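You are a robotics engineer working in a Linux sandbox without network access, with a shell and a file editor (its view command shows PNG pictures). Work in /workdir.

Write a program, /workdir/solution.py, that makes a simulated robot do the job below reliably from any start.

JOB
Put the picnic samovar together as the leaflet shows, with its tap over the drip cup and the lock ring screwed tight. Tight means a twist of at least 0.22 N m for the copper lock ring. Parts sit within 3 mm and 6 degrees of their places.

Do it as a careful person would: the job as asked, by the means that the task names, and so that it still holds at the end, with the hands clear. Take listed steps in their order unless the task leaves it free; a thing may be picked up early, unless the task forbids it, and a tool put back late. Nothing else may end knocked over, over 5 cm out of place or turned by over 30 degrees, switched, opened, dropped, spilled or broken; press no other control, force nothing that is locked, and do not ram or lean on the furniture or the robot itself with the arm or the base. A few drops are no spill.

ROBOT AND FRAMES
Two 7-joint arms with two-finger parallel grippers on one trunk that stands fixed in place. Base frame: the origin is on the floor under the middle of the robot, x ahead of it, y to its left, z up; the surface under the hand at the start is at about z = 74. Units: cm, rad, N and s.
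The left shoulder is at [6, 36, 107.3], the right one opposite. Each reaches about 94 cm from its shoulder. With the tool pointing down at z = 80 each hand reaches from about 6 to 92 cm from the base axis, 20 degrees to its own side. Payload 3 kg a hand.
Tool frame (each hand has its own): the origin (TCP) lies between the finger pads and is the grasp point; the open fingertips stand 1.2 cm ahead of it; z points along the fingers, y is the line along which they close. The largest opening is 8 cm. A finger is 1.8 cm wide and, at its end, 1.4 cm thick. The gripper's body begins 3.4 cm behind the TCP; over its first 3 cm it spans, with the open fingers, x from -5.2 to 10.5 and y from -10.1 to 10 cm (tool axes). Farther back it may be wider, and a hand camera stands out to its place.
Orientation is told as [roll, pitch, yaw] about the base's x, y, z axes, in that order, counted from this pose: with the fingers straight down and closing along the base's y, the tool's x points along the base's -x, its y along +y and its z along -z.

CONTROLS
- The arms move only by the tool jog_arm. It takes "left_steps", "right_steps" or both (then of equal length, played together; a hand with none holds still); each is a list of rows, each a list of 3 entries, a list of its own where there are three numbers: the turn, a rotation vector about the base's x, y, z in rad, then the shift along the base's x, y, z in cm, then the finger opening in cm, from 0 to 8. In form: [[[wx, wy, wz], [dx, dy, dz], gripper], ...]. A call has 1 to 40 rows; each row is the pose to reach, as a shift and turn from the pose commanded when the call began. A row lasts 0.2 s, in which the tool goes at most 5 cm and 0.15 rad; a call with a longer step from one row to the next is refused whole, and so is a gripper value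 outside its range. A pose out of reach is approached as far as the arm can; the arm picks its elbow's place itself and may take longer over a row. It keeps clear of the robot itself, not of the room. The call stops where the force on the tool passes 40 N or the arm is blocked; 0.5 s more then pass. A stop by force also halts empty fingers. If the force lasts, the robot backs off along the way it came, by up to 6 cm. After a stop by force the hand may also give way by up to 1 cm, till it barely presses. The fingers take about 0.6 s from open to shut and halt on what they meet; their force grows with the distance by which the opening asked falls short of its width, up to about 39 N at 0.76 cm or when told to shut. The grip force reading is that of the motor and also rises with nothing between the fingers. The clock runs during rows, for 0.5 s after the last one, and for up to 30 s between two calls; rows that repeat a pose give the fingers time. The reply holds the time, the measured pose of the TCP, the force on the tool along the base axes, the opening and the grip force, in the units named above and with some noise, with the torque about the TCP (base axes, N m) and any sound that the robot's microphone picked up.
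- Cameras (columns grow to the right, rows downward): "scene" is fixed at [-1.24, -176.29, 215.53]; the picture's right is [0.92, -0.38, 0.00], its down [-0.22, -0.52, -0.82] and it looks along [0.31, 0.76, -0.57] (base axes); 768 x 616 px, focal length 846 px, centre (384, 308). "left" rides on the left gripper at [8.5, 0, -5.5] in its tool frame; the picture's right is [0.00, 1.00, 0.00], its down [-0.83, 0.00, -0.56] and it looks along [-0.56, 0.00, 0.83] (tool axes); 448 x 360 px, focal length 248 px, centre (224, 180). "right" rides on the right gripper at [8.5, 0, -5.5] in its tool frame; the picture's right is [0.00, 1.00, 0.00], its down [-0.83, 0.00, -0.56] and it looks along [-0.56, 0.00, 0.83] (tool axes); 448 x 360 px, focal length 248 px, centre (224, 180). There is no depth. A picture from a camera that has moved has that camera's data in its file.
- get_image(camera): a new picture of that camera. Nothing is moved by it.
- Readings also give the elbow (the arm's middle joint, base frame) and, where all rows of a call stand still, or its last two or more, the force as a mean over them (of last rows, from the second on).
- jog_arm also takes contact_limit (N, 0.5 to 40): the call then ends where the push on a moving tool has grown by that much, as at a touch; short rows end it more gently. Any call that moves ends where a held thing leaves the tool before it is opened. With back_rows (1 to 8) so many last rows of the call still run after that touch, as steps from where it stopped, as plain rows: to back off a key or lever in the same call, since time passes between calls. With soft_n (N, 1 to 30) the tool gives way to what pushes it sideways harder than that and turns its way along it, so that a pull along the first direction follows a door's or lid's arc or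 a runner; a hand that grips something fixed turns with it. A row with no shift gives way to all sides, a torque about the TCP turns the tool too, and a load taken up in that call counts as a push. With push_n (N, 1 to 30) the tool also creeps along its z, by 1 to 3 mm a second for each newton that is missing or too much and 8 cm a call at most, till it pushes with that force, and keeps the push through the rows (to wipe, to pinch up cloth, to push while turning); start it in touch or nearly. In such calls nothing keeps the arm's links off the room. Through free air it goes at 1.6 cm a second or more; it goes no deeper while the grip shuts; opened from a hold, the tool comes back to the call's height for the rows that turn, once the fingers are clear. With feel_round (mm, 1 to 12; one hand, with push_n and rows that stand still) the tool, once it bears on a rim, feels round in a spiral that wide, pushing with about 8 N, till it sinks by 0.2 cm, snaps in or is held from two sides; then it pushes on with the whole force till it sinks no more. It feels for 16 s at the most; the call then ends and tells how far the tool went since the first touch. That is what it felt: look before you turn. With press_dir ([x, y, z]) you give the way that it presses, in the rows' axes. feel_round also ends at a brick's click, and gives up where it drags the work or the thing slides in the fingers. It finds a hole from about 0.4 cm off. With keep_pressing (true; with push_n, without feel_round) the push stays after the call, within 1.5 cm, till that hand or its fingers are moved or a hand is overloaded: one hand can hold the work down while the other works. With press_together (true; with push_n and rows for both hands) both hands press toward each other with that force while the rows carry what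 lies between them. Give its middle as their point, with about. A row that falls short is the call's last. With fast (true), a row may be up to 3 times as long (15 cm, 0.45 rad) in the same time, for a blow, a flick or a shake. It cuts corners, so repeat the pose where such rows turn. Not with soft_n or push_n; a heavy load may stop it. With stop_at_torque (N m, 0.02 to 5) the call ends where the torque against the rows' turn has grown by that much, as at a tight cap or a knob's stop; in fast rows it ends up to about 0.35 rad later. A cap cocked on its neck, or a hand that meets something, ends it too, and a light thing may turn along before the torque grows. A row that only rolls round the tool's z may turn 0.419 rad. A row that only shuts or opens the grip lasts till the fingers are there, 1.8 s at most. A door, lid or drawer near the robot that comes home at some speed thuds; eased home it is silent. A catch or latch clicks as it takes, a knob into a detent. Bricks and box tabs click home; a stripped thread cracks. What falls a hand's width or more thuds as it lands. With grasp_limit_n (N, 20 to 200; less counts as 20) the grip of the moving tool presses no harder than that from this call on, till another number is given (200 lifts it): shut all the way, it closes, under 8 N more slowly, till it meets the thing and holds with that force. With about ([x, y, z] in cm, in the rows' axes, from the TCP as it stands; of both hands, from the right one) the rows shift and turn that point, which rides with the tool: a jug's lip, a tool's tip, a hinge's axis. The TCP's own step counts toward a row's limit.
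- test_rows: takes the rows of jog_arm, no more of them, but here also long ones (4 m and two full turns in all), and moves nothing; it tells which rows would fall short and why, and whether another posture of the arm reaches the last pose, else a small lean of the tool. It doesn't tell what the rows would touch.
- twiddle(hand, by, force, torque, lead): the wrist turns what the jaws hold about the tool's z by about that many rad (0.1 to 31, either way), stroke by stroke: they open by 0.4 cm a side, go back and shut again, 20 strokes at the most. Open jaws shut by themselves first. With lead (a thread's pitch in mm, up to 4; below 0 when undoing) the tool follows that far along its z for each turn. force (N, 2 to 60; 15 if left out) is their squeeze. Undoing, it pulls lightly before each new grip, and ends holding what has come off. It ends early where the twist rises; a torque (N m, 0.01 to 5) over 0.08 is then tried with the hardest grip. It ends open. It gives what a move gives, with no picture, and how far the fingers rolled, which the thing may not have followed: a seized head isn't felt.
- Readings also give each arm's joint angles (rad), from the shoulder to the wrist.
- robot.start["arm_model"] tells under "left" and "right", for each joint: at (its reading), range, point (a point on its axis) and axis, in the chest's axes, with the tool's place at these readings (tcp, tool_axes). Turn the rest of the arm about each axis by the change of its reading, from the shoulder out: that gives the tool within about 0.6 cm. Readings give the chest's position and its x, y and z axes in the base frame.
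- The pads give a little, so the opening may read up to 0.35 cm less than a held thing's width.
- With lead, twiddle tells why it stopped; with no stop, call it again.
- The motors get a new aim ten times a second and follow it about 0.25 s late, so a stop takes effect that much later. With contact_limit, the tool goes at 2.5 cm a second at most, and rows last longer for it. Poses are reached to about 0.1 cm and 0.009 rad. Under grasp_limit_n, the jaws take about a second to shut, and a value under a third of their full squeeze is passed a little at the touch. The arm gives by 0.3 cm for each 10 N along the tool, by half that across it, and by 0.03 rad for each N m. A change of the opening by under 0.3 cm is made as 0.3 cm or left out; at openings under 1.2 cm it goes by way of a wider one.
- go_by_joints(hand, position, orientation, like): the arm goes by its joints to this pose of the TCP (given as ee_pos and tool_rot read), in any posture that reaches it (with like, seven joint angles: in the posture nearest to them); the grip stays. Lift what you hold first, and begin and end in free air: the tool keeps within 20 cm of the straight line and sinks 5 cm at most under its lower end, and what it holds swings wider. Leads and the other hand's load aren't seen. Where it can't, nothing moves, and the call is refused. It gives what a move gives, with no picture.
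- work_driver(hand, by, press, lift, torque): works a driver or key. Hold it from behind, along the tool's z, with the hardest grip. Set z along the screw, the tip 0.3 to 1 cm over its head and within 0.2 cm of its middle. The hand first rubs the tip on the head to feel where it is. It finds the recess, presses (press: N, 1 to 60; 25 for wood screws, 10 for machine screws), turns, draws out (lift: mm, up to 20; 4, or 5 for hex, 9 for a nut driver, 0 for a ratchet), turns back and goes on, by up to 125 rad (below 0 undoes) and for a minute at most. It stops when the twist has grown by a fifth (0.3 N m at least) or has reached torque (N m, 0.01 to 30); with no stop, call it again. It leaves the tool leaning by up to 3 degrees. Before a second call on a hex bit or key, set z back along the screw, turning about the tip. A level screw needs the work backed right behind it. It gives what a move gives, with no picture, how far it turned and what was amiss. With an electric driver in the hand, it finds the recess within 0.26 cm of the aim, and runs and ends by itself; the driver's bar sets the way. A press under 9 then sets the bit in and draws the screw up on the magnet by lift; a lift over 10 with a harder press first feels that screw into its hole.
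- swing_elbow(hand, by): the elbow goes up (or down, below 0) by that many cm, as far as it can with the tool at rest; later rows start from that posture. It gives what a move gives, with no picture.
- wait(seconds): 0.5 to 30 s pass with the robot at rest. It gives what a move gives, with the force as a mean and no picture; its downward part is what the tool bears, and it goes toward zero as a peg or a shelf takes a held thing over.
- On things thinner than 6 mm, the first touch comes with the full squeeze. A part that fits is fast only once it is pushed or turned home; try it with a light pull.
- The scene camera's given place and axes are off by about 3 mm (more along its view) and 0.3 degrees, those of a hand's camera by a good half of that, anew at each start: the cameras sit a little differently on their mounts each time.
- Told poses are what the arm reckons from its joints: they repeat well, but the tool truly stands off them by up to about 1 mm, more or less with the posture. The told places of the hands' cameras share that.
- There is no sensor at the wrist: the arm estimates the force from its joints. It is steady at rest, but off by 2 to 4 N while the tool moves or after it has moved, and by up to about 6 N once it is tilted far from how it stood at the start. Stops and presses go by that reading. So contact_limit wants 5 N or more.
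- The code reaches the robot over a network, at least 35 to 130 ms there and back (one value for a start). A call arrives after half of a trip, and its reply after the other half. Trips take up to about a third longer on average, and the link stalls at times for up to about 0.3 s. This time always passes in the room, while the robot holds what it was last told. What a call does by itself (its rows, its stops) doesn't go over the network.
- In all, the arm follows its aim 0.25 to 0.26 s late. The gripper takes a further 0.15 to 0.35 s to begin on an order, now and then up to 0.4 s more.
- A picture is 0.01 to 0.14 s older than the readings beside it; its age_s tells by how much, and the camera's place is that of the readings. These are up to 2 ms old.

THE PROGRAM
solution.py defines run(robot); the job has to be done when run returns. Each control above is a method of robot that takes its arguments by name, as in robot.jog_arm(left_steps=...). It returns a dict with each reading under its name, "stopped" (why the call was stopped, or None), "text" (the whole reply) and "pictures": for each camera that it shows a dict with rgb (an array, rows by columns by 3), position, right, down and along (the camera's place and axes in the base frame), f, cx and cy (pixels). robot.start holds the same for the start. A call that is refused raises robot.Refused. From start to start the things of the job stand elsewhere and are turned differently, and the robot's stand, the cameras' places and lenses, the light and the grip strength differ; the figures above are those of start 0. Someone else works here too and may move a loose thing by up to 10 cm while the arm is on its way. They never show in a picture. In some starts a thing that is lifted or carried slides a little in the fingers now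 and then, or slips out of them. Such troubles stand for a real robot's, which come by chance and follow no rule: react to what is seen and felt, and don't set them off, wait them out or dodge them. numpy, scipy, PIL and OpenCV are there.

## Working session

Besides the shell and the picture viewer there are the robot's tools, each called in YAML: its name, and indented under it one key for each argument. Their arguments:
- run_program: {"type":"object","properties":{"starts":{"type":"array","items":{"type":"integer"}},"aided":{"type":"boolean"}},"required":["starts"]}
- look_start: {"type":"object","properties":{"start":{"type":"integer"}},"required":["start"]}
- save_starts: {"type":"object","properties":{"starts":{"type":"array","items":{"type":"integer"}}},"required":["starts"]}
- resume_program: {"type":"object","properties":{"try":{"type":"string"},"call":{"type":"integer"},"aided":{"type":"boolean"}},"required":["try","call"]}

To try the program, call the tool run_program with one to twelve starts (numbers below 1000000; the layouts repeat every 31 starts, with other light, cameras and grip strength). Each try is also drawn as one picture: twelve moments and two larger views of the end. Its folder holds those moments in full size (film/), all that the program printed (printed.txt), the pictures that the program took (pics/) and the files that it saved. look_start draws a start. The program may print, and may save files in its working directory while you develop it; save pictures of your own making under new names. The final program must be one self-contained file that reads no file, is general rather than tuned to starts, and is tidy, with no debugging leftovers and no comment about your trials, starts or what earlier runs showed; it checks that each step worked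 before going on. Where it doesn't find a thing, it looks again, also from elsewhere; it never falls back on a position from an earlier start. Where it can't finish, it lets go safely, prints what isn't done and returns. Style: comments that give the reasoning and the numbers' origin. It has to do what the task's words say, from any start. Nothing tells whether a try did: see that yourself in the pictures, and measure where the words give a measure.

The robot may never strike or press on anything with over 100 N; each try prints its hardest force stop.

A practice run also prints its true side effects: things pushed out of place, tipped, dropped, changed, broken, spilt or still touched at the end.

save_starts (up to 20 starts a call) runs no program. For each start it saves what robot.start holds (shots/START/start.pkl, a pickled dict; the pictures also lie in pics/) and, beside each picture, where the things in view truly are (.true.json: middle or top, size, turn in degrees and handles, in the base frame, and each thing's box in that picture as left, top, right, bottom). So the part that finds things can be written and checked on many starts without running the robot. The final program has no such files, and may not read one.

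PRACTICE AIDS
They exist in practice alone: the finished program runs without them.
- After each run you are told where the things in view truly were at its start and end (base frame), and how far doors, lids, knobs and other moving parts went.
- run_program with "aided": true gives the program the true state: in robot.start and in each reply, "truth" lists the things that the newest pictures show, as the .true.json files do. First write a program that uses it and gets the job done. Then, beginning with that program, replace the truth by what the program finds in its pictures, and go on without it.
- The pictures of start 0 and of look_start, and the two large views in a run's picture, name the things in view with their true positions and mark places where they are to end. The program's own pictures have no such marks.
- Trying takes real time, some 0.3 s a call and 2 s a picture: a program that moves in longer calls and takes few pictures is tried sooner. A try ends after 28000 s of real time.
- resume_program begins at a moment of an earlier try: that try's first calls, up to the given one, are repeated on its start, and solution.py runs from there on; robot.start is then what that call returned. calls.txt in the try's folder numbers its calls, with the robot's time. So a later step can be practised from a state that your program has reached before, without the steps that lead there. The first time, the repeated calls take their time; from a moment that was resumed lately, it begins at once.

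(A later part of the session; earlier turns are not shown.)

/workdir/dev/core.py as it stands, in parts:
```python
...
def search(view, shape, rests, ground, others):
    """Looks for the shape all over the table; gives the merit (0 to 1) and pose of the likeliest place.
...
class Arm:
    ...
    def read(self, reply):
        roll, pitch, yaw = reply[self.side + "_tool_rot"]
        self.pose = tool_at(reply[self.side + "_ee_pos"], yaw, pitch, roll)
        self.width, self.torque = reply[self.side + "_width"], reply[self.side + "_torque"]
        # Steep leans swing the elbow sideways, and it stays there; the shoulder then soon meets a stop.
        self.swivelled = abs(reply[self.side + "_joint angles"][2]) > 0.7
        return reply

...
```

```bash
cd /workdir && sed -n 1,260p src/f_table.py
```

```text
# ---------------------------------------------------------------- the table

LEANS = (0, -0.1, -0.2, -0.3, -0.45, -0.6, 0.15)  # rad; leaning ahead adds about 3 cm of reach for each 0.2
TABLE, TRAY_FLOOR = 74.0, 0.6  # the top's height as the task gives it; a tray's floor above that
SWINGS = np.arange(-6, 6) * np.pi / 6
LEEWAY = 1.1    # cm that the fingers open beyond a toppled part's width; it is seen to about 0.2 cm
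TOPPLED = 0.15  # rad of tilt from which a part no longer suits its usual grasp

# grasp: the tool's pose against the part. back: the way in which it comes from, for each cm of height.
# opening, width: of the fingers, round the part and on it. goal: the pose that the part is to get.
# usual: whether it is the grasp given in PARTS; in any other the part may turn between the pads.
Plan = collections.namedtuple("Plan", "cost arm grasp back opening width goal usual", defaults=[None] * 7)
NO_PLAN = Plan(np.inf)


def skin_of(things, spacing):
    return np.concatenate([carry(pose, shape.skin(spacing)[0]) for shape, pose in things])


def distances(points, things):
    """How far each point is from the things, told up to 3 cm."""
    least = np.full(len(points), 3.0)
    for shape, pose in things:
        near = np.linalg.norm(points - carry(pose, shape.middle), axis=1) < shape.radius + 3
        if near.any():
            least[near] = np.minimum(least[near], shape.distance(carry(inverse(pose), points[near])))
    return least


def clearance(points, things):
    return distances(points, things).min()


def overhung(movers, things, margin=0.0):
    """Whether the things, grown by a margin, keep the movers from going straight up."""
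    points = np.concatenate([np.zeros((0, 3))] + [carry(pose, shape.skin()[0] + margin * shape.skin()[1])
                                                  for shape, pose in things if shape is not TRAY])
    for shape, pose in movers:
        back, middle = inverse(pose), carry(pose, shape.middle)
        near = points[np.linalg.norm((points - middle)[:, :2], axis=1) < shape.radius]
        if shape.hides(carry(back, near), carry(back, middle - 1e4 * UP)).any():  # as seen from far below
            return True
    return False


def lowest(things):
    return skin_of(things, 0.4)[:, 2].min()


def headroom(name, pose, tool):
    """How far the tool rises from a grasp till its fingertips, 1.2 cm ahead, are over the part."""
    return skin_of([(SHAPES[name], pose)], 0.4)[:, 2].max() - tool[2, 3] + 1.2


def hovering(name, pose, tool, back):
    """The tool's pose 5 cm before it gets round a part."""
    return shifted(tool, back * headroom(name, pose, tool) + 5 * unit(back))


def bears(lower, upper):
    return upper is not None and (upper == lower or bears(lower, PARTS[upper].on))


class Table:
    """What stands on the table, as last seen."""

    def __init__(self):
        self.trays, self.stands = [], []
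        self.poses = {}   # of the parts that no hand holds
        self.traces = {}  # the poses in which parts were last known before they went missing
        self.seated = []  # the parts of the samovar so far

    def things(self, *without):
        return ([(TRAY, pose) for pose in self.trays] + [(STAND, pose) for pose in self.stands]
                + [(SHAPES[name], pose) for name, pose in self.poses.items() if name not in without])

    def due(self):
        """The part that comes next."""
        return next((name for name in PARTS if name not in self.seated), None)

    def obstacles(self, held=None):
        """The things to keep clear of. A part that has gone missing may have dropped into its seat, or onto it."""
        name = self.due()
        if name in (None, "foot", held, *self.poses):
            return self.things()
        return self.things() + [(SHAPES[name], self.seat(name) @ frame(at)) for at in (0, PARTS[name].entry + UP)]

    def screens(self):
        """The things that may hide a fallen part."""
        return [(FOOT_BODY if shape is SHAPES["foot"] else shape, pose) for shape, pose in self.things()]

    def loose(self):
        return [name for name in self.poses if name not in self.seated]

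    def toppled(self, name):
        return bool(tilt_of(self.poses[name]) > TOPPLED)

    def imagine(self, without=(), **poses):
        """A copy of the table with some parts gone or elsewhere."""
        table = copy.copy(self)
        table.poses = {name: pose for name, pose in {**self.poses, **poses}.items() if name not in without}
        return table

    def on_tray(self, points, inset=0.0):
        inside = [(np.abs(carry(inverse(pose), points)[:, :2]) < TRAY_HALF - inset).all(1) for pose in self.trays]
        return np.any([np.zeros(len(points), bool), *inside], 0)

    def is_spot(self, pose):
        """Whether a pose is one on a tray."""
        return self.on_tray(pose[None, :3, 3])[0]

    def level(self, points):
        """The height of the ground at the points."""
        return TABLE + TRAY_FLOOR * self.on_tray(points)

    def span(self, axis=0):
        """From where to where along x or y the top is known to be free: as far as the trays show, and 2 cm more."""
        ends = [carry(pose, (*(TRAY_HALF * corner), 0))[axis] for pose in self.trays
                for corner in itertools.product((-1, 1), repeat=2)]
        return min(ends) - 2, max(ends) + 2

    def bounds(self):
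        """The corners of the ground that is searched: within reach, and not so far out that it takes in the floor."""
        if not self.trays:
            return np.array([(48, -66), (92, 66)])
        return np.array([(self.span()[0] - 3, self.span(1)[0] - 10), (92, self.span(1)[1] + 10)])

    def ground(self, step):
        """A grid of places on the ground."""
        grid = np.stack(np.meshgrid(*(np.arange(*ends, step) for ends in self.bounds().T), [0.0]), -1).reshape(-1, 3)
        grid[:, 2] = self.level(grid)
        return grid

    def grounded(self, name, pose):
        """The pose, raised or lowered till the part bears on the ground."""
        points = skin_of([(SHAPES[name], pose)], 0.5)
        return shifted(pose, UP * (self.level(points) - points[:, 2]).max())

    def settled(self, name, pose):
        """A pose that was seen, made exact where the part stands on the ground within the error of sight."""
        if name == "ring" and pose[2, 2] < 0:  # it is the same either way up
            pose = pose @ frame(2 * SHAPES[name].middle, turn([np.pi, 0, 0]))
        standing = self.grounded(name, upright(*pose[:3, 3], heading_of(pose)))
        return standing if tilt_of(pose) < 0.07 and abs(standing[2, 3] - pose[2, 3]) < 0.25 else pose

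    def possible(self, name, pose, things=None):
        """Whether a part can lie so: on the ground, and neither in it nor in another part by more than a touch."""
        parts = [thing for thing in things or self.things(name) if thing[0] not in (TRAY, STAND)]
        points = skin_of([(SHAPES[name], pose)], 0.5)
        middle = points[:, :2].mean(0)
        return (np.abs(middle - np.clip(middle, *self.bounds())).max() < 3 and points[:, 2].min() > TABLE - 0.45
                and (distances(points, parts) < 0.05).mean() <= 0.04)

    def relief(self, held):
        """A function that tells, for points, the height of the highest thing within 2 cm.

        Sight from afar is good to 1 cm, and the arm cuts corners by as much. A part that is missing
        may be anywhere, and all but the tank are under 7 cm high."""
        origin, cell = np.array([0, -100]), 0.5
        heights = np.full((260, 400), TABLE + 7 * bool(set(PARTS) - {*self.poses, held}), np.float32)

        def cells(points):
            return tuple(np.clip((points[:, :2] - origin) / cell, 0, np.array(heights.shape) - 1).astype(int).T)

        for thing in self.obstacles(held):
            points = skin_of([thing], 0.5)
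            np.maximum.at(heights, cells(points), points[:, 2])
        heights = cv2.dilate(heights, cv2.getStructuringElement(cv2.MORPH_ELLIPSE, (9, 9)))
        return lambda points: heights[cells(points)]

    def seat(self, name):
        """Where a part belongs. The tank may sit a little askew on the foot; what it bears goes by the two's mean."""
        part, heading = PARTS[name], heading_of(self.poses["foot"])
        if part.on != "foot":
            heading += wrap(heading_of(self.poses["tank"]) - heading) / 2
        return upright(*carry(self.poses[part.on], part.seat), heading)

    def off_seat(self, name):
        """A part's pose against its seat, less those turns that change nothing."""
        off, alike = inverse(self.seat(name)) @ self.poses[name], PARTS[name].alike
        spin = heading_of(off) if SHAPES[name].round else alike[np.abs(wrap(heading_of(off) - alike)).argmin()]
        return off @ upright(0, 0, 0, -spin)

    def in_seat(self, name):
        """The task allows 0.3 cm and 6 degrees; a part that has gone into its seat has less than half that play."""
        off = self.off_seat(name)
        return np.linalg.norm(off[:3, 3]) < 0.35 and tilt_of(off) < 0.07

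    def samovar(self):
        """The parts put together so far as one shape, in the foot's frame."""
        back = inverse(self.poses["foot"])
        return Shape.joined([(SHAPES[name], back @ self.poses[name]) for name in self.seated])

    def set(self, name, pose):
        """Notes a part's pose. In the samovar all parts shift with it, and those that it bears turn with it."""
        if name in self.seated:
            old = self.poses[name]
            for other in self.seated:
                self.poses[other] = (pose @ inverse(old) @ self.poses[other] if bears(name, other)
                                     else shifted(self.poses[other], pose[:3, 3] - old[:3, 3]))
        self.poses[name] = pose

    # ------------------------------------------------------------ ways and grasps

    def route(self, arm, goal, opening):
        """A way for the hand over all things. A load is kept low, and goes round other parts where that is lower."""
        line, relief = arm.line(arm.pose, goal), self.relief(arm.held)
        shares, slope = np.linspace(0, 1, len(line)), 1.5 if arm.held else 0.3
        across = unit(np.cross(UP, (goal - arm.pose)[:3, 3]))
        # Heights are known to 0.3 cm; the palm's and the forearm's own sizes less well.
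        tips = carry(inverse(arm.pose), skin_of(arm.things()[1:] + fingers(arm.pose, opening), 1.0))
        palm, margin = PALM.skin(1.0)[0], 1.2 if arm.held else 2.5

        def need(pose):
            groups = (carry(pose, tips), margin), (np.r_[carry(pose, palm), arm.forearm(pose)], 2.5)
            return pose[2, 3] + max((relief(points) - points[:, 2]).max() + gap for points, gap in groups)

        ways = []
        for bow in (0, 4, -4, 8, -8, 12, -12)[:7 if arm.held and len(line) > 12 else 1]:
            way = [shifted(pose, across * bow * np.sin(np.pi * share)) for pose, share in zip(line, shares)]
            for _ in range(2):  # drawing a pose within reach may bring it over other things
                needs = np.array([need(pose) for pose in way])
                needs[[0, -1]] = np.maximum(needs[[0, -1]], [arm.pose[2, 3], goal[2, 3]])
                heights = (needs - slope * len(way) * np.abs(shares[:, None] - shares)).max(1)
                way = [arm.within_reach(at_height(pose, z)) for pose, z in zip(way, heights)]
            ahead = np.array([pose[0, 3] for pose in way])
            # Near the top's edge a part that slips would end on the floor.
            risk = np.maximum(self.span()[0] + 8 - ahead, ahead + 10 - self.span()[1]).clip(0).mean() if arm.held else 0
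            ways.append((heights.mean() + 0.06 * abs(bow) + risk, way))
        return min(ways, key=lambda entry: entry[0])[1]

    def way_out(self, arm):
        """The least level shift after which a hand that has just raised its load can go straight up."""
        others = self.things(arm.held)
        points = skin_of(arm.things(), 0.5)
        for length, angle in [(0, 0), *itertools.product(np.arange(1, 9), SWINGS)]:
            slide = length * np.array([np.cos(angle), np.sin(angle), 0])
            if (not overhung([(shape, shifted(pose, slide)) for shape, pose in arm.things()], others, 0.4)
                    and all(clearance(points + slide * (k + 1) / length, others) > 0 for k in range(length))):
                return slide
        return np.zeros(3)

    def awkwardness(self, arm, tool, opening, things, rise):
        """How ill the pose suits the arm, which has to rise that far from it; infinite where it can't be taken."""
        twist = arm.sign * (arm.angles(tool)[0] - arm.bearing(tool))
        spare = min(arm.spare(tool), arm.spare(shifted(tool, UP * rise)))
        if not arm.TWIST[0] < twist < arm.TWIST[1] or spare < 0.4:
            return np.inf
        tips = skin_of(fingers(tool, opening), 0.4)
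        body = np.r_[skin_of([(PALM, tool)], 0.8), arm.forearm(tool)]
        # The fingers have to pass close by; the rest of the hand is less well known, and kept farther off.
        gaps = np.array([clearance(tips, things), clearance(body, things), body[:, 2].min() - TABLE])
        if (gaps < [0.0, 0.35, 1.0]).any() or rise and overhung([(PALM, tool), *fingers(tool, opening)], things):
            return np.inf
        beyond = body[body[:, 2] < TABLE + 25, 0].max(initial=0) - self.span()[1]  # the leaflet stands there
        return (3 * (np.maximum([1.0, 2.0, 2.0] - gaps, 0) ** 2).sum() + 0.3 * max(0, 3 - spare) ** 2
                + 0.4 * twist ** 2 + 0.2 * max(0, beyond) ** 2)

    def plan(self, name, goal, arms, tries=6):
        """The least awkward way to move a part to the goal; with no goal, to set it upright on a tray."""
```

```bash
cd /workdir && sed -n 261,480p src/f_table.py
```

```text
        if goal is not None and not self.toppled(name):
            for cramped in (False, True):
                if (plan := self.standing_plan(name, goal, arms, cramped)).arm:
                    return plan
            if not self.is_spot(goal):  # a seat wants the usual grasp; a tray takes any
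                return NO_PLAN
        plans = itertools.islice(self.toppled_plans(name, goal, arms), tries)
        return min(plans, key=lambda plan: plan.cost, default=NO_PLAN)

    def standing_plan(self, name, goal, arms, cramped=False):
        """Where it is cramped, the fingers open less and take the drawer higher up, over a tray's rim."""
        part, pose, others = PARTS[name], self.poses[name], self.things(name)
        stops = [goal] if part.entry[2] else [goal, goal @ frame(part.entry)]
        opening, best = min(part.opening, part.width + 0.9) if cramped else part.opening, NO_PLAN
        for lean, cant, arm in itertools.product(LEANS, part.cants, arms):
            toll = 4 * abs(lean) + 12 * lean ** 2
            if toll > best.cost:
                continue
            # A lean lowers a corner of the 1.8 cm wide fingertips; the grasp rises by as much.
            rise = 0.9 * abs(np.sin(lean)) - 1.2 * (1 - np.cos(lean)) + 0.6 * (cramped and name == "drawer")
            grasps = [upright(*(part.hold + UP * rise), yaw) @ frame(axes=turn([cant, 0, 0])) @ tool_at(0, 0, lean)
                      for yaw in part.closing]
            picks = [self.awkwardness(arm, pose @ grasp, opening, self.things(), 3) for grasp in grasps]
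            if toll + min(picks) >= best.cost:
                continue
            puts = [sum(self.awkwardness(arm, stop @ grasp, opening, others, part.entry[2] + 3) for stop in stops)
                    for grasp in grasps]
            for (i, one), (j, two) in itertools.product(enumerate(part.closing), repeat=2):
                cost = toll + picks[i] + puts[j]
                if cost < best.cost and np.abs(wrap(two - one - part.alike)).min() < 1e-6:
                    end = goal @ upright(0, 0, 0, two - one)
                    best = Plan(cost, arm, grasps[i], UP, opening, part.width, end, usual=True)
        return best

    def raised(self, name, tool, width):
        """Grasps for a pinch at the TCP: the hand rises till its fingertips are free, the part still on the pads."""
        tips = np.concatenate([skin_of(fingers(tool, min(width + more, 8)), 0.4) for more in (0.4, LEEWAY)])
        tips = tips[carry(inverse(tool), tips)[:, 2] > -0.6]
        rises = max(0, (self.level(tips) + 0.05 - tips[:, 2]).max()) + np.arange(8) * 0.2
        rises = rises[(rises * abs(tool[2, 0]) < 0.75) & (rises * abs(tool[2, 2]) < 1.05 - 0.2 * (name != "key"))]
        gaps = distances((tips + UP * rises[:, None, None]).reshape(-1, 3), self.things()).reshape(-1, len(tips))
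        return [inverse(self.poses[name]) @ shifted(tool, UP * rise) for rise in rises[gaps.min(1) > 0]]

    def waist_grasps(self, name):
        """Firm grasps of a toppled part from above, with the closing line about level: (grasp, width)."""
        pose, pitches = self.poses[name], np.arange(-24, 24) * np.pi / 24
        level = np.arctan2(pose[2, 1], pose[2, 0]) + ANY
        for (point, width, face, cant), flip in itertools.product(WAISTS[name], HALF):
            # Flat faces turn to the pads by themselves, so the closing line may be a little off them to be level.
            yaws = level[:12] if face is None else [level[np.abs(wrap(level - face)).argmin()]]
            for yaw, pitch in itertools.product(yaws, pitches):
                waist = pose @ upright(0, 0, 0, yaw) @ frame(point, turn([cant, 0, 0])) @ tool_at(0, flip, pitch)
                if abs(waist[2, 1]) < 0.35 and lean_of(waist) < 1.05:
                    yield from ((grasp, width) for grasp in self.raised(name, waist, width)[:4:3])

    def rough_grasps(self, name):
        """Pinches round a toppled part's middle or ends at any yaw, in which it may turn: (cost, grasp, width)."""
        points = skin_of([(SHAPES[name], self.poses[name])], 0.3)
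        order = np.argsort(points @ np.linalg.svd(points - points.mean(0), full_matrices=False)[2][0])
        ends = [(10, points[end].mean(0)) for end in np.array_split(order, 4)[::3]]
        for (cost, point), yaw, lean in itertools.product([(0, points.mean(0)), *ends], ANY,
                                                          (0, -0.3, 0.3, -0.6, 0.6, -0.8, -1.0)):
            tool = tool_at(point, yaw, lean)
            x, y, z = carry(inverse(tool), points).T
            between = y[(np.abs(x) < 0.9) & (np.abs(z) < 1.2)]
            if len(between) and 0.9 < (width := np.ptp(between)) < 7.3:
                tool = tool @ frame((0, between.min() + width / 2, 0))
                yield from ((cost, grasp, width) for grasp in self.raised(name, tool, width)[:1])

    def toppled_ways(self, name, goal):
        """Grasps of a toppled part, and the pose that it is to get: (cost, grasp, width, pose).

        To set it upright, the hand leans one way at the pick and the other way after. It can swing by about
        1.5 rad, and a part that needs more is let go as near upright as can be."""
        pose = self.poses[name]
        if goal is not None and self.is_spot(goal):
            yield from ((10 + cost, grasp, width, goal) for cost, grasp, width in self.rough_grasps(name))
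        for grasp, width in self.waist_grasps(name):
            if goal is not None:
                if (lean := lean_of(goal @ grasp)) < 1.4:
                    yield 4 * lean ** 2, grasp, width, goal
                continue
            for lean in (np.arctan2(grasp[2, 0], -grasp[2, 2]), -0.3, -0.45, -0.6, -0.8, 0.7, 0.85, 1.0, 1.15):
                tool = tool_at(0, heading_of(pose @ grasp @ tool_at(0)), lean)
                end = tool @ inverse(grasp)
                floor = lowest([(SHAPES[name], end), *fingers(tool, width)])
                if (abs(lean) < 1.4 and tilt_of(end) < max(0.1, tilt_of(pose) - 0.9)
                        and lowest([(PALM, tool)]) > floor + 0.6):
                    yield 20 * tilt_of(end) + 4 * lean ** 2, grasp, width, shifted(end, -UP * floor)

    def toppled_plans(self, name, goal, arms):
        """Those ways of moving a toppled part that the arms can go, the ones with less lean first."""
        pose = self.poses[name]
        ways = sorted(((toll + 4 * lean_of(pose @ grasp) ** 2, grasp, width, end)
                       for toll, grasp, width, end in self.toppled_ways(name, goal)), key=lambda way: way[0])
        for (toll, grasp, width, end), arm in itertools.product(ways, arms):
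            tool, opening = pose @ grasp, min(width + LEEWAY, 8)
            cost, back = toll + self.awkwardness(arm, tool, opening, self.things(), 0), tool[:3, 2] / tool[2, 2]
            if cost == np.inf or arm.spare(shifted(tool, UP * 2)) < 0.4:
                continue
            over = arm.within_reach(hovering(name, pose, tool, back))
            approach = [(tool + share * (over - tool), share == 1) for share in (0.2, 0.4, 0.6, 1)]
            if any(self.awkwardness(arm, at, opening, self.things(), top) == np.inf for at, top in approach):
                continue
            if not arm.can_follow(over, tool):
                continue
            spins = PARTS[name].alike if tilt_of(end) < TOPPLED else ONE
            ends = self.spots(name, end, SWINGS) if goal is None else [end @ upright(0, 0, 0, spin) for spin in spins]
            rated = ((self.awkwardness(arm, end @ grasp, opening, self.things(name), 5), end) for end in ends)
            for put, end in itertools.islice((entry for entry in rated if entry[0] < 30), 3):
                if arm.can_follow(over, tool, *(shifted(p, UP * 5) for p in (tool, end @ grasp)), end @ grasp):
                    yield Plan(cost + put, arm, grasp, back, opening, width, end, usual=False)
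                    break

    def spots(self, name, pose, swings=ONE):
        """Poses on the trays with room for the fingers round a part, those first that ask the least way and turn.

        pose: how it is to lie, on a ground at z = 0. swings: the turns that it may be given."""
        shape, others = SHAPES[name], [thing for thing in self.things(name) if thing[0] is not TRAY]
        grid = [(x, y, TRAY_FLOOR) for x in np.arange(-10, 11, 2.5) for y in np.arange(-9, 10, 3)]
        places = np.concatenate([carry(tray, grid) for tray in self.trays])
        options = itertools.product(places[distances(places + UP, others) >= 3], swings)
        pose = shifted(pose, carry(pose, shape.middle) * [-1, -1, 0])
        room = 0.9 if name == "tank" else 1.8  # which is taken by its chimney, over its own middle
        for place, swing in sorted(options, key=lambda option: np.linalg.norm(option[0] - self.poses[name][:3, 3])
                                   + 5 * abs(option[1])):
            spot = upright(*place, swing) @ pose
            points = skin_of([(shape, spot)], 0.7)
            if (self.on_tray(points[points[:, 2] < TABLE + 2.5], 1.5).all() and clearance(points, others) > room
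                    and not overhung([(shape, spot)], others, room)):
                yield spot

    def as_it_lies(self, name):
        """A part's pose, on a ground at z = 0."""
        return shifted(self.poses[name], -UP * lowest([(SHAPES[name], self.poses[name])]))

    def aside(self, name, goal, arms):
        """The part to move first, and a spot for it, so that the hands can get at this one: itself or another."""
        handy = []
        spots = list(itertools.islice(self.spots(name, self.as_it_lies(name), SWINGS), 600 * (name != "foot")))
        if self.toppled(name) or name != "key":  # which would hardly keep standing on its plug
            for spot in (spots[k] for k in thinned(len(spots), 80)):
                if len(handy) < 8 and self.imagine(**{name: spot}).plan(name, goal, arms, tries=1).arm:
                    if self.plan(name, spot, arms).arm:
                        return name, spot
                    handy.append(spot)
        for aim in (goal, *handy[::3]):
            for move in self.clearings(name, aim, arms):
                return move
        # Failing that it is moved anyhow, upright if that can be done: it may well come to lie better.
        for spot in [None] * self.toppled(name) + [spots[k] for k in thinned(len(spots), 12)]:
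            if self.plan(name, spot, arms).arm:
                return name, spot
        raise Mishap(f"neither hand can take the {name} where it lies")

    def clearings(self, name, goal, arms):
        """Other parts that keep this one from going to the goal, each with a spot where it would not."""
        # The key needs its stand; of the others, the large ones are left standing where that will do.
        gone = {other for other in self.loose() if other not in (name, "key") and not self.toppled(other)}
        if not self.imagine(gone).plan(name, goal, arms).arm:
            return
        for other in sorted(gone, key=lambda other: -SHAPES[other].radius):
            if self.imagine(gone - {other}).plan(name, goal, arms).arm:
                gone.remove(other)
        for other in sorted(gone, key=lambda other: SHAPES[other].radius):
            swings = ONE if SHAPES[other].round else SWINGS
            for spot in itertools.islice(self.spots(other, self.as_it_lies(other), swings), 60):
                if (self.plan(other, spot, arms).arm
                        and self.imagine(gone - {other}, **{other: spot}).plan(name, goal, arms).arm):
                    yield other, spot

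    def plan_twist(self, arms):
        """The least awkward way to turn the ring: its cost, the arm that turns, the arm that holds the
        tank, and that one's pose against the tank, from the side at the handle nearest to it."""
        plans, over_ring = [], tool_at(self.poses["ring"][:3, 3] + PARTS["ring"].hold)
        for (turner, holder), lean in itertools.product((arms, arms[::-1]), (-1.1, -1.0, -0.9)):
            grasp = tool_at(np.multiply(HANDLE, (1, holder.sign, 1)), -holder.sign * np.pi / 2, lean)
            cost = sum(self.awkwardness(holder, self.poses["tank"] @ grasp @ frame((0, 0, -back)), 8,
                                        self.things("tank"), 0) for back in (0, 6))
            # The turning hand has to point straight down, so it can't lean for more reach.
            spare = turner.spare(over_ring)
            cost += 5 * (lean + 1.1) + (2 * max(0, 2 - spare) ** 2 if spare > 0.3 else np.inf)
            plans.append((cost, turner, holder, grasp))
        return min(plans, key=lambda plan: plan[0])

    def rehearse(self, site, arms):
        """How awkward the steps with little choice of grasp would be with the foot at that site."""
        trial, cost = self.imagine(foot=site), 0
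        for name in ("cup", "drawer", "grate", "tank", "key", "lid", "ring"):
            if name in ("drawer", "key") and name in self.loose() and not self.toppled(name):
                cost += trial.standing_plan(name, trial.seat(name), arms).cost
            trial.poses[name] = trial.seat(name)
        return cost + trial.plan_twist(arms)[0]

    def site(self, arms):
        """Where the foot is to stand: near where it is, with room for the hands and in reach of both."""
        foot, others = self.poses["foot"], self.things("foot", *self.seated)
        drawer = frame(np.add(PARTS["drawer"].seat, PARTS["drawer"].entry))
        room = skin_of([(SHAPES["foot"], np.eye(4)), (SHAPES["drawer"], drawer)], 0.7)
        front, sites = min(self.span()[0], carry(foot, room)[:, 0].min()), []
        for dx, dy, swing in itertools.product(*[np.arange(-12, 13) * 1.5] * 2, np.arange(-4, 5) * 0.12):
            site = upright(foot[0, 3] + dx, foot[1, 3] + dy, TABLE, heading_of(foot) + swing)
            spare = min(arm.spare(tool_at(site[:3, 3] + 22 * UP)) for arm in arms)
            cost = 0.5 * np.hypot(dx, dy) + 4 * abs(swing) + 5 * bool(dx or dy or swing)
            sites.append((cost + max(0, 1 - spare) ** 2 + 15 * max(0, abs(heading_of(site)) - 0.25), site))
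        rehearsed = []
        for cost, site in sorted(sites, key=lambda entry: entry[0]):
            points = carry(site, room)
            if points[:, 0].min() >= front - 1e-6 and clearance(points, others) > 1.3:
                rehearsed.append((cost + self.rehearse(site, arms), site))
                if sum(entry[0] < np.inf for entry in rehearsed) == 20 or len(rehearsed) == 300:
                    break
        cost, site = min(rehearsed, key=lambda entry: entry[0], default=(np.inf, None))
        if cost == np.inf:
            raise Mishap("there is no free place for the foot")
        return site
```

```bash
cd /workdir && sed -n 250,264p src/g_job.py; cat dev/tail.py; cat dev/mock.py; cat dev/mm.sh; cat dev/ed.py
```

```text
            if arm.feel(over(height), 8) and arm.pose[2, 3] > over(height + 0.25)[2, 3]:
                raise Mishap(f"the fingers met something over the {name}")
            view = arm.look()
            self.locate(name, [view], 0.1, least=least if height else DOUBTFUL)
        self.watch(view, {"foot", *table.loose()})
        if np.linalg.norm((over(0) - arm.pose)[:3, 3]) > 0.15:
            arm.feel(over(0), 8)
        with contextlib.suppress(Mishap):  # a part that is jammed may set off a force stop, and yet be held
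            arm.fingers_to(0)
        narrowest, widest = (plan.width - 0.3, plan.width + 0.3) if plan.usual else (0.2, plan.width + 0.5)
        if not narrowest < arm.width < widest:
            arm.fingers_to(plan.opening)
            raise Mishap(f"the fingers missed the {name}")
        pose = table.poses[name]
        arm.held, arm.grip, arm.source = name, inverse(arm.pose) @ pose, (pose, arm.pose, plan.opening)


# ======== development instrumentation (not part of the final program)
import pickle, time, traceback
np.set_printoptions(suppress=True, precision=2, linewidth=220)
_LOG = open("log.txt", "w"); _SHOTS = []; _SPY = []; _TRUTH = {}; _T0 = time.time(); _ST = {"t": 0, "n": 0}
_NAMES={'samovar foot':'foot','ash drawer':'drawer','samovar tank':'tank','iron grate':'grate','samovar ring lid':'lid','tap key':'key','brass drip cup':'cup','samovar crown':'crown','blue china cover':'cover','blue china pot':'pot','copper lock ring':'ring'}
_OFF={'foot':(4.18,0),'drawer':(0,-1.87),'tank':(2.87,0),'pot':(0,-0.2)}
def _log(*a): print(f"[{_ST['n']:3d} {_ST['t']:5.0f}]", *a, file=_LOG, flush=True)
def _truth(r):
    for o in r.get("truth") or []:
        if o["name"] in _NAMES:
            n=_NAMES[o["name"]]; _TRUTH[n]=(upright(o['centre'][0],o['centre'][1],o['foot_top_z'][0],np.radians(o['yaw']+90))@frame((*_OFF.get(n,(0,0)),0)),o['tilt'],_ST['n'])
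def _p(pose): return f"{pose[:3,3]} h{np.degrees(heading_of(pose)):.1f} t{np.degrees(tilt_of(pose)):.1f}"
class _Robot:
    def __init__(s, r): s._r = r; s.start = r.start; s.Refused = r.Refused
    def __getattr__(s, k):
        f = getattr(s._r, k)
        def call(**kw):
            r = f(**kw); _ST["n"] += 1; _ST["t"] = r.get("time", _ST["t"]); _truth(r)
            if k == "test_rows": _log("  test", r["text"][:90].replace("\n", " "))
            elif k != "get_image":
                h = kw.get("hand") or ("left" if "left_steps" in kw else "right")
                extra = [l for l in r["text"].split("\n") if l and not l.startswith(("left", "right", "chest", "time", "stopped"))]
                _log(" ", k[:4], h[0], len(kw.get(h + "_steps", [])), {a: b for a, b in kw.items() if "steps" not in a and a != "hand"} or "", r[h + "_ee_pos"], r[h + "_tool_rot"], "F", r[h + "_contact_force"], "w", r[h + "_width"], r[h + "_gripper_force"], (r["stopped"] or "")[:150], str(extra or "")[:400], *[f"{n}={np.degrees(heading_of(_TRUTH[n][0])):.0f}{_TRUTH[n][0][:3,3]}t{_TRUTH[n][1]}" for n in _SPY if n in _TRUTH and _TRUTH[n][2] == _ST["n"]])
            return r
        return call
_look = Arm.look
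def _mylook(self):
    got = {}; real = self.robot
    class Tap:
        def get_image(_, **kw): got["r"] = real.get_image(**kw); return got["r"]
    self.robot = Tap(); v = _look(self); self.robot = real
    v.index = len(_SHOTS)
    _SHOTS.append(dict(picture=got["r"]["pictures"][self.side], cam=self.side, tool=self.pose.copy(), width=self.width, mount=np.median(self.mounts or [np.zeros(3)], 0), held=self.held, grip=None if self.grip is None else self.grip.copy(), poses={k: p.copy() for k, p in _JOB[0].table.poses.items()}, trays=list(_JOB[0].table.trays), stands=list(_JOB[0].table.stands), seated=list(_JOB[0].table.seated), truth={n: t for n, t in _TRUTH.items() if t[2] == _ST["n"]}, call=_ST["n"], fits=[]))
    _log("  look", v.index, self.side); return v
Arm.look = _mylook
_fit = fit; _QUIET = [0]; _WATCH = []
def fit(views, shape, expected, spread, others=(), about=None):
    seen = _fit(views, shape, expected, spread, others, about)
    if _WATCH and seen.share > 0.2: _WATCH.append(f"{next(n for n, s in SHAPES.items() if s is shape)}:{seen.support:.2f}/{seen.share:.1f}")
    if not _QUIET[0]:
        n = next((n for n, s in SHAPES.items() if s is shape), "tray" if shape is TRAY else "key" if shape is KEY_IN_STAND else "stack")
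        t = _TRUTH.get(n); e = f"ERR {seen.pose[:3,3]-t[0][:3,3]} h{np.degrees(wrap(heading_of(seen.pose)-heading_of(t[0])))*(not shape.round):.1f} tt{t[1]}" if t and t[2] >= _ST["n"] - 1 else ""
        _log(f"    fit {n}{'*' if about is not None else ''} {[v.index for v in views]} s{spread[0]} sup {seen.support:.2f} sh {seen.share:.2f} n{seen.length} {_p(seen.pose)} d{(seen.pose-expected)[:3,3]}", e)
        _SHOTS[views[-1].index]["fits"].append((n, seen.pose, seen.support))
    return seen
def _quiet(f):
    def g(*a, **k):
        _QUIET[0] += 1
        try: r = f(*a, **k)
        finally: _QUIET[0] -= 1
        if f.__name__ == "search" and r[0] > 0.3: _log("    search", next((n for n, s in SHAPES.items() if s is a[1]), "?"), a[0].index, f"{r[0]:.2f}", _p(r[1]))
        return r
    return g
search = _quiet(search); righted = _quiet(righted)
def _wrap(cls, name, show=None):
    f = getattr(cls, name)
    def g(self, *a, **k):
        if not show: _log(name.upper(), *[x if isinstance(x, str) else getattr(x, "side", "") for x in a])
        try: r = f(self, *a, **k)
        except Mishap as e: _log("MISHAP in", name, e); raise
        if show: _log(name.upper(), show(a, r))
        return r
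    setattr(cls, name, g)
for _n in "survey grasp put let_go put_back hold_tank free_tank tighten shift inspect stand_up sweep_key review free_hands".split(): _wrap(Job, _n)
_wrap(Job, "check_seat", lambda a, r: f"{a[0]} off {_JOB[0].table.off_seat(a[0])[:3,3]} askew {np.degrees(r):.1f}")
_study = Job.study
def _mystudy(self, name, views):
    _log("STUDY", name); t0 = time.time(); _study(self, name, views); p = self.table.poses.get(name); t = _TRUTH.get(name)
    _log("STUDIED", name, "NOT FOUND" if p is None else _p(p), f"{time.time()-t0:.0f}s", "TRUE", t and (t[0][:3,3], t[1], t[2]))
Job.study = _mystudy
_watch = Job.watch
def _mywatch(self, view, *a):
    _QUIET[0] += 1; _WATCH[:] = [1]
    try: _watch(self, view, *a)
    finally: _QUIET[0] -= 1; _log("    watch", *_WATCH[1:]); _WATCH[:] = []
Job.watch = _mywatch
_plan = Table.plan
def _myplan(self, name, seat, arms, **k):
    r = _plan(self, name, seat, arms, **k)
    if self is _JOB[0].table: _log(f"PLAN {name} cost {r[0]:.1f} {r[1].side} grasp {r[1].angles(self.poses[name]@r[2])} w{r.width} put {r[1].angles(r.goal@r[2])} goal {_p(r.goal)}" if r[1] else f"PLAN {name} none")
    return r
Table.plan = _myplan
_wrap(Table, "aside", lambda a, r: r[0] + _p(r[1]))
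_wrap(Job, "twist", lambda a, r: round(r, 2))
_wrap(Table, "site", lambda a, r: _p(r))
_wrap(Table, "way_out", lambda a, r: r)
_JOB = [None]; _init = Job.__init__
def _myinit(self, robot): _JOB[0] = self; _init(self, robot)
Job.__init__ = _myinit
_jrun = Job.run
def _myjrun(self):
    try: _jrun(self)
    except Mishap: raise
    except Exception: traceback.print_exc(file=_LOG); print(traceback.format_exc()[-600:]); raise
Job.run = _myjrun
_run = run
def run(robot):
    _truth(robot.start)
    try: _run(_Robot(robot))
    except Exception: traceback.print_exc(file=_LOG); print(traceback.format_exc()[-600:])
    _log("END", round(time.time() - _T0), "s real"); pickle.dump(_SHOTS, open("shots.pkl", "wb")); print("calls", _ST["n"], "time", _ST["t"], "pictures", len(_SHOTS))
"""Kinematic stand-in with true-pose vision: finds coding errors and planning dead ends."""
from data import *
import core, traceback
NAME={id(s):n for n,s in SHAPES.items()}
class World:
    class Refused(Exception): pass
    def __init__(s,k,drops,seed=0):
        st,tr=load(k); s2,tr2=load(k+31); tr={**tr2,**tr}; s.start=st; s.true=tr; s.rng=np.random.default_rng(seed)
        s.tool={h:tool_of(st,h) for h in('left','right')}; s.w={h:8.0 for h in s.tool}; s.hold={}; s.drops=dict(drops); s.n=0; s.went=0; s.wound=False; s.rolled=0; s.pic=st['pictures']['left']
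    def reply(s,**k):
        r=dict(stopped=None,text='',**k) if 'text' not in k and 'stopped' not in k else {**dict(stopped=None,text=''),**k}
        for h,T in s.tool.items():
            r[h+'_ee_pos']=T[:3,3]; r[h+'_tool_rot']=Rotation.from_matrix(T[:3,:3]@TOOL_DOWN).as_euler('xyz'); r[h+'_width']=s.w[h]; r[h+'_joint angles']=[0]*7; r[h+'_torque']=[0,0,0.1+0.5*(s.wound and h in s.hold)]
        return r
    def test_rows(s,**k): return dict(text='every row is in reach')
    def get_image(s,camera): return dict(pictures={camera:s.pic})
    def twiddle(s,hand,**k):
        s.true['ring']=at_height(s.true['ring'],s.true['tank'][2,3]+13.3); s.tool[hand]=at_height(s.tool[hand],s.true['ring'][2,3]+1.35); return s.reply(text='rose to the torque')
    def jog_arm(s,**k):
        s.n+=1; h='left' if 'left_steps' in k else 'right'; T0=s.tool[h]; prev=np.zeros(6)
        for w,d,g in k[h+'_steps']:
            if np.linalg.norm(np.subtract(d,prev[3:]))>5 or np.linalg.norm(turn_vector(turn(w)@turn(prev[:3]).T))>0.15: raise s.Refused('long step')
            step=np.linalg.norm(np.subtract(d,prev[3:])); dr=np.linalg.norm(turn_vector(turn(w)@turn(prev[:3]).T)); prev=np.r_[w,d]
            s.tool[h]=frame(T0[:3,3]+d,turn(w)@T0[:3,:3])
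            if 'grasp_limit_n' in k and g==0: s.hold[h]=None; s.w[h]=5.5
            elif h in s.hold and s.hold[h] is None:
                s.rolled+=dr; s.true['ring']=at_height(s.true['ring'],s.true['tank'][2,3]+13.9-0.6*min(s.rolled/18.85,1)); s.wound=s.rolled>18.85
                if g>6: del s.hold[h]; s.w[h]=g
                if s.wound and 'stop_at_torque' in k: return s.reply(stopped='torque')
            elif h in s.hold:
                n,G=s.hold[h]; new=s.tool[h]@G
                if n=='foot':
                    for o in s.job.table.seated:
                        if o!='foot': s.true[o]=new@inverse(s.true['foot'])@s.true[o]
                s.true[n]=new; s.went+=step
                if g>s.w[h]+0.2:
                    del s.hold[h]; s.w[h]=g; s.settle(n)
                elif n in s.drops and s.went>10:
                    tilt=s.drops.pop(n); del s.hold[h]; s.w[h]=0; s.fall(n,tilt); return s.reply(stopped='the held thing left the tool')
            elif g<s.w[h]-1e-6 and (g==0 or abs(g-5.3)<1e-6):
                if g==0:
                    n,p=s.lastplan; s.hold[h]=(n,inverse(s.tool[h])@s.true[n]); s.w[h]=p.width; s.went=0
                else: s.w[h]=5.6
            elif not (abs(g-5.3)<1e-6): s.w[h]=g
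        return s.reply()
    def settle(s,n):
        T=s.job.table; p=s.true[n]
        if n!='foot' and PARTS[n].on in T.seated and np.linalg.norm(T.seat(n)[:3,3]-p[:3,3])<1: s.true[n]=upright(*T.seat(n)[:3,3],heading_of(p)); return
        if tilt_of(p)<0.6: s.true[n]=T.grounded(n,upright(*p[:3,3],heading_of(p)))
        else: s.true[n]=rest(T,n,p)
        print('   set down',n,'tilt',round(tilt_of(p),2),'->',round(tilt_of(s.true[n]),2))
    def fall(s,n,tilt):
        T=s.job.table
        for _ in range(500):
            p=shifted(frame(s.true[n][:3,3],turn(UP*s.rng.uniform(0,7))@turn([tilt,0,0])@turn(UP*s.rng.uniform(0,7))),np.r_[s.rng.normal(size=2)*6,0])
            p=rest(T,n,p); pts=skin_of([(SHAPES[n],p)],0.5)
            if clearance(pts,[t for t in T.things(n) if t[0] is not TRAY])>0.3 and len(set(T.on_tray(pts,-0.2))|set(T.on_tray(pts,0.8)))==1 and 58<pts[:,0].min() and pts[:,0].max()<90: break
        s.true[n]=p; print('   DROP',n,p[:3,3],'tilt',round(tilt_of(p),2))
def rest(T,n,p):
    "rolls downhill to a stable pose on a plane"
    pts=SHAPES[n].skin(0.4)[0]; c=pts.mean(0); R=p[:3,:3]; rng=np.random.default_rng(1)
    def h(R): return -((pts-c)@R[2]).min()
    for st in np.repeat([0.3 if n=='key' else 0.05,0.05,0.02,0.005],300):
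        Q=turn(np.r_[rng.normal(size=2)*st,0])@R
        if h(Q)<h(R): R=Q
    q=frame(carry(p,c)-R@c,R)
    if tilt_of(q)<0.05: q=upright(*q[:3,3],heading_of(q))
    return T.grounded(n,q)
def play(k,drops={},seed=0,verbose=True):
    W=World(k,drops,seed)
    class V:
        def __init__(s,*a): pass
    core.View=V; core.mount_error=lambda v:np.zeros(3)
    def name_of(shape): return 'key' if shape is KEY_IN_STAND else NAME.get(id(shape),'foot')
    def fit(views,shape,expected,spread,others=(),about=None):
        if shape is TRAY: return Sighting(expected,0.6,1,500)
        t=W.true[name_of(shape)]
        return Sighting(t,0.7,1,200) if apart(shape,t,expected)<1.5 else Sighting(expected,0.2,1,200)
    cnt=[0]
    def search(view,shape,rests,level,others):
        if shape is TRAY: cnt[0]+=1; return 0.6,W.true['trayL' if cnt[0]%2 else 'trayR']
        t=W.true[name_of(shape)]; return (0.7,t) if tilt_of(t)<0.1 else (0.1,t)
    core.fit=fit; core.search=search; core.righted=lambda view,shape,seen,*a:seen
    core.stray_places=lambda views,shape,level,others:[carry(W.true[name_of(shape)],shape.middle)]*bool(views)
    core.tumbled=lambda views,shape,place,level,others:[W.true[name_of(shape)]]
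    g=core.Job.__dict__.get('_grasp',core.Job.grasp); core.Job._grasp=g
    def grasp(self,name,plan,*a):
        W.lastplan=(name,plan)
        if self.table.toppled(name): print('   grasp toppled',name,plan.arm.side,f'cost {plan.cost:.0f} w {plan.width}',plan.arm.angles(self.table.poses[name]@plan.grasp),'->',plan.arm.angles(plan.goal@plan.grasp),f'end tilt {tilt_of(plan.goal):.2f}')
        return g(self,name,plan,*a)
    core.Job.grasp=grasp
    wo=core.Table.__dict__.get('_wo',core.Table.way_out); core.Table._wo=wo
    def way_out(self,arm):
        r=wo(self,arm)
        if r.any(): print('   slide',arm.held,r)
        return r
    core.Table.way_out=way_out
    W.job=core.Job(W); t0=time.time()
    try: W.job.run(); res='done'
    except Mishap as e: res=f'NOT DONE {e}'
    except Exception: res=traceback.format_exc()[-330:]
    print(k,drops,res,W.n,'calls',round(time.time()-t0),'s',flush=True)
if __name__=='__main__':
    for k in eval(sys.argv[1]): play(k,eval(sys.argv[2]) if len(sys.argv)>2 else {},k)
#!/bin/bash
# mm.sh "drops" : mock on 12 layouts
cd /workdir
timeout 570 python dev/mock.py "${2:-[0,2,3,4,5,6]}" "$1" > dev/m1.txt 2>&1 &
timeout 570 python dev/mock.py "${3:-[7,8,9,10,11,12]}" "$1" > dev/m2.txt 2>&1; wait
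cat dev/m1.txt dev/m2.txt | grep -v "set down foot\|trying again" | cut -c1-160
def sub(path, old, new):
    s=open(path).read(); assert s.count(old)==1, (path, old, s.count(old))
    open(path,'w').write(s.replace(old,new))
A,B,D,E,F,G,C='src/a_head.py','src/b_geom.py','src/d_sight.py','src/e_arm.py','src/f_table.py','src/g_job.py','src/c_parts.py'
```

```bash
cd /workdir && wc -l solution.py && tail -n 70 solution.py; cp solution.py dev/exp_cage.py; ls runs | tail -12
```

```text
21 solution.py
import numpy as np
N={'samovar foot':'foot','samovar tank':'tank','iron grate':'grate','samovar ring lid':'lid','tap key':'key','copper lock ring':'ring','brass drip cup':'cup'}
L=open('log.txt','w')
def show(r,tag=''):
    t={N[o['name']]:o for o in r.get('truth') or [] if o['name'] in N}
    print(tag, r['time'], *[f"{n}={o['centre']} y{o['yaw']:.0f} t{o['tilt']}" for n,o in t.items() if n in('key','tank','cup','ring','foot')], 'R',r['right_contact_force'],r['right_width'],'L',r['left_contact_force'],r['left_torque'][2],'heard' if 'heard' in r['text'] else '',(r['stopped'] or '')[:20],file=L,flush=True)
    return r
def swing(robot,a,n,op,dz=0,**k):
    return show(robot.jog_arm(left_steps=[[[0,0,a*(i+1)/n],[0,0,dz*(i+1)/n],op] for i in range(n)],**k))
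def run(robot):
    r=show(robot.start); p0=np.array(r['left_ee_pos'])
    robot.get_image(camera='scene')
    show(robot.jog_arm(right_steps=[[[0,0,0],[0,0,0],6.1]]*3),'cage')
    r=show(robot.jog_arm(left_steps=[[[0,0,0],[0,0,0],0]]*3,grasp_limit_n=20),'shut')
    for rep in range(60):
        for s in (1,-1):
            n=14
            rows=[[[0,0,s*4.1*(i+1)/n],[0,0,s*0.13*(i+1)/n],0] for i in range(n)]
            r=show(robot.jog_arm(left_steps=rows+rows[-1:],fast=True,stop_at_torque=0.5))
            if r['stopped']: print(r['stopped'],r['left_tool_rot'],rep,s); return
    print(r['left_ee_pos'],r['left_tool_rot'])
037_start69
037_start70
037_start71
037_start72
037_start73
038_start65
039_start65
040_start65
041_start65
042_start65
043_start65
044_start65
```

```bash
cd /workdir && python - <<'E'
import re,glob,collections
import numpy as np
sup=collections.defaultdict(list); w=collections.defaultdict(list)
for f in sorted(glob.glob('runs/03[0-7]_start*/log.txt')):
    L=open(f).read().split('\n')
    for i,l in enumerate(L):
        m=re.search(r'CHECK_SEAT (\w+)',l)
        if m:
            n=m.group(1); j=i-1; s=[]
            while f'fit {n} ' in L[j]:
                s.append(float(re.search(r'sup ([\d.]+)',L[j]).group(1))); j-=1
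            if s: sup[n].append((max(s),f[5:17]))
        if '    watch' in l:
            for n,a,b in re.findall(r'(\w+):([\d.]+)/([\d.]+)',l):
                if float(b)>=0.7: w[n].append((float(a),f[5:17]))
for n,v in sup.items(): print(n,len(v),sorted(v)[:4])
print()
for n,v in w.items(): print(n,len(v),sorted(v)[:4])
E
```

```text
cup 23 [(0.89, '030_start35/'), (0.9, '030_start34/'), (0.9, '037_start67/'), (0.9, '037_start72/')]
drawer 23 [(0.58, '037_start66/'), (0.58, '037_start71/'), (0.64, '030_start14/'), (0.69, '030_start43/')]
grate 23 [(0.35, '030_start35/'), (0.43, '030_start16/'), (0.44, '037_start72/'), (0.46, '037_start62/')]
tank 71 [(0.51, '030_start35/'), (0.54, '034_start16/'), (0.55, '034_start16/'), (0.55, '036_start16/')]
key 75 [(0.31, '037_start73/'), (0.32, '037_start73/'), (0.33, '037_start65/'), (0.33, '037_start65/')]
lid 20 [(0.76, '037_start71/'), (0.8, '037_start62/'), (0.81, '030_start49/'), (0.82, '030_start16/')]
ring 20 [(0.7, '030_start35/'), (0.74, '037_start72/'), (0.75, '030_start38/'), (0.75, '030_start42/')]
crown 21 [(0.68, '037_start66/'), (0.68, '037_start70/'), (0.7, '037_start71/'), (0.71, '037_start62/')]
pot 17 [(0.58, '037_start66/'), (0.6, '030_start43/'), (0.6, '037_start67/'), (0.6, '037_start71/')]
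cover 17 [(0.68, '037_start69/'), (0.71, '037_start62/'), (0.74, '030_start38/'), (0.75, '030_start43/')]

foot 42 [(0.48, '030_start35/'), (0.53, '037_start72/'), (0.54, '037_start66/'), (0.55, '037_start63/')]
cup 42 [(0.51, '030_start35/'), (0.55, '037_start72/'), (0.59, '037_start66/'), (0.59, '037_start70/')]
drawer 29 [(0.51, '037_start62/'), (0.57, '030_start10/'), (0.59, '037_start62/'), (0.6, '030_start10/')]
grate 38 [(0.49, '030_start35/'), (0.52, '030_start16/'), (0.54, '037_start72/'), (0.55, '030_start10/')]
tank 29 [(0.58, '037_start72/'), (0.62, '030_start10/'), (0.64, '030_start35/'), (0.65, '030_start10/')]
key 58 [(0.26, '037_start73/'), (0.36, '030_start35/'), (0.49, '030_start6/l'), (0.49, '037_start72/')]
lid 28 [(0.49, '030_start40/'), (0.53, '030_start40/'), (0.66, '030_start10/'), (0.83, '030_start35/')]
ring 29 [(0.1, '030_start38/'), (0.66, '030_start16/'), (0.68, '030_start16/'), (0.68, '037_start65/')]
crown 40 [(0.41, '030_start35/'), (0.41, '036_start16/'), (0.46, '036_start16/'), (0.48, '037_start72/')]
pot 48 [(0.38, '030_start35/'), (0.4, '037_start64/'), (0.42, '030_start35/'), (0.42, '030_start35/')]
cover 39 [(0.37, '037_start72/'), (0.39, '030_start6/l'), (0.47, '030_start35/'), (0.52, '030_start43/')]
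```

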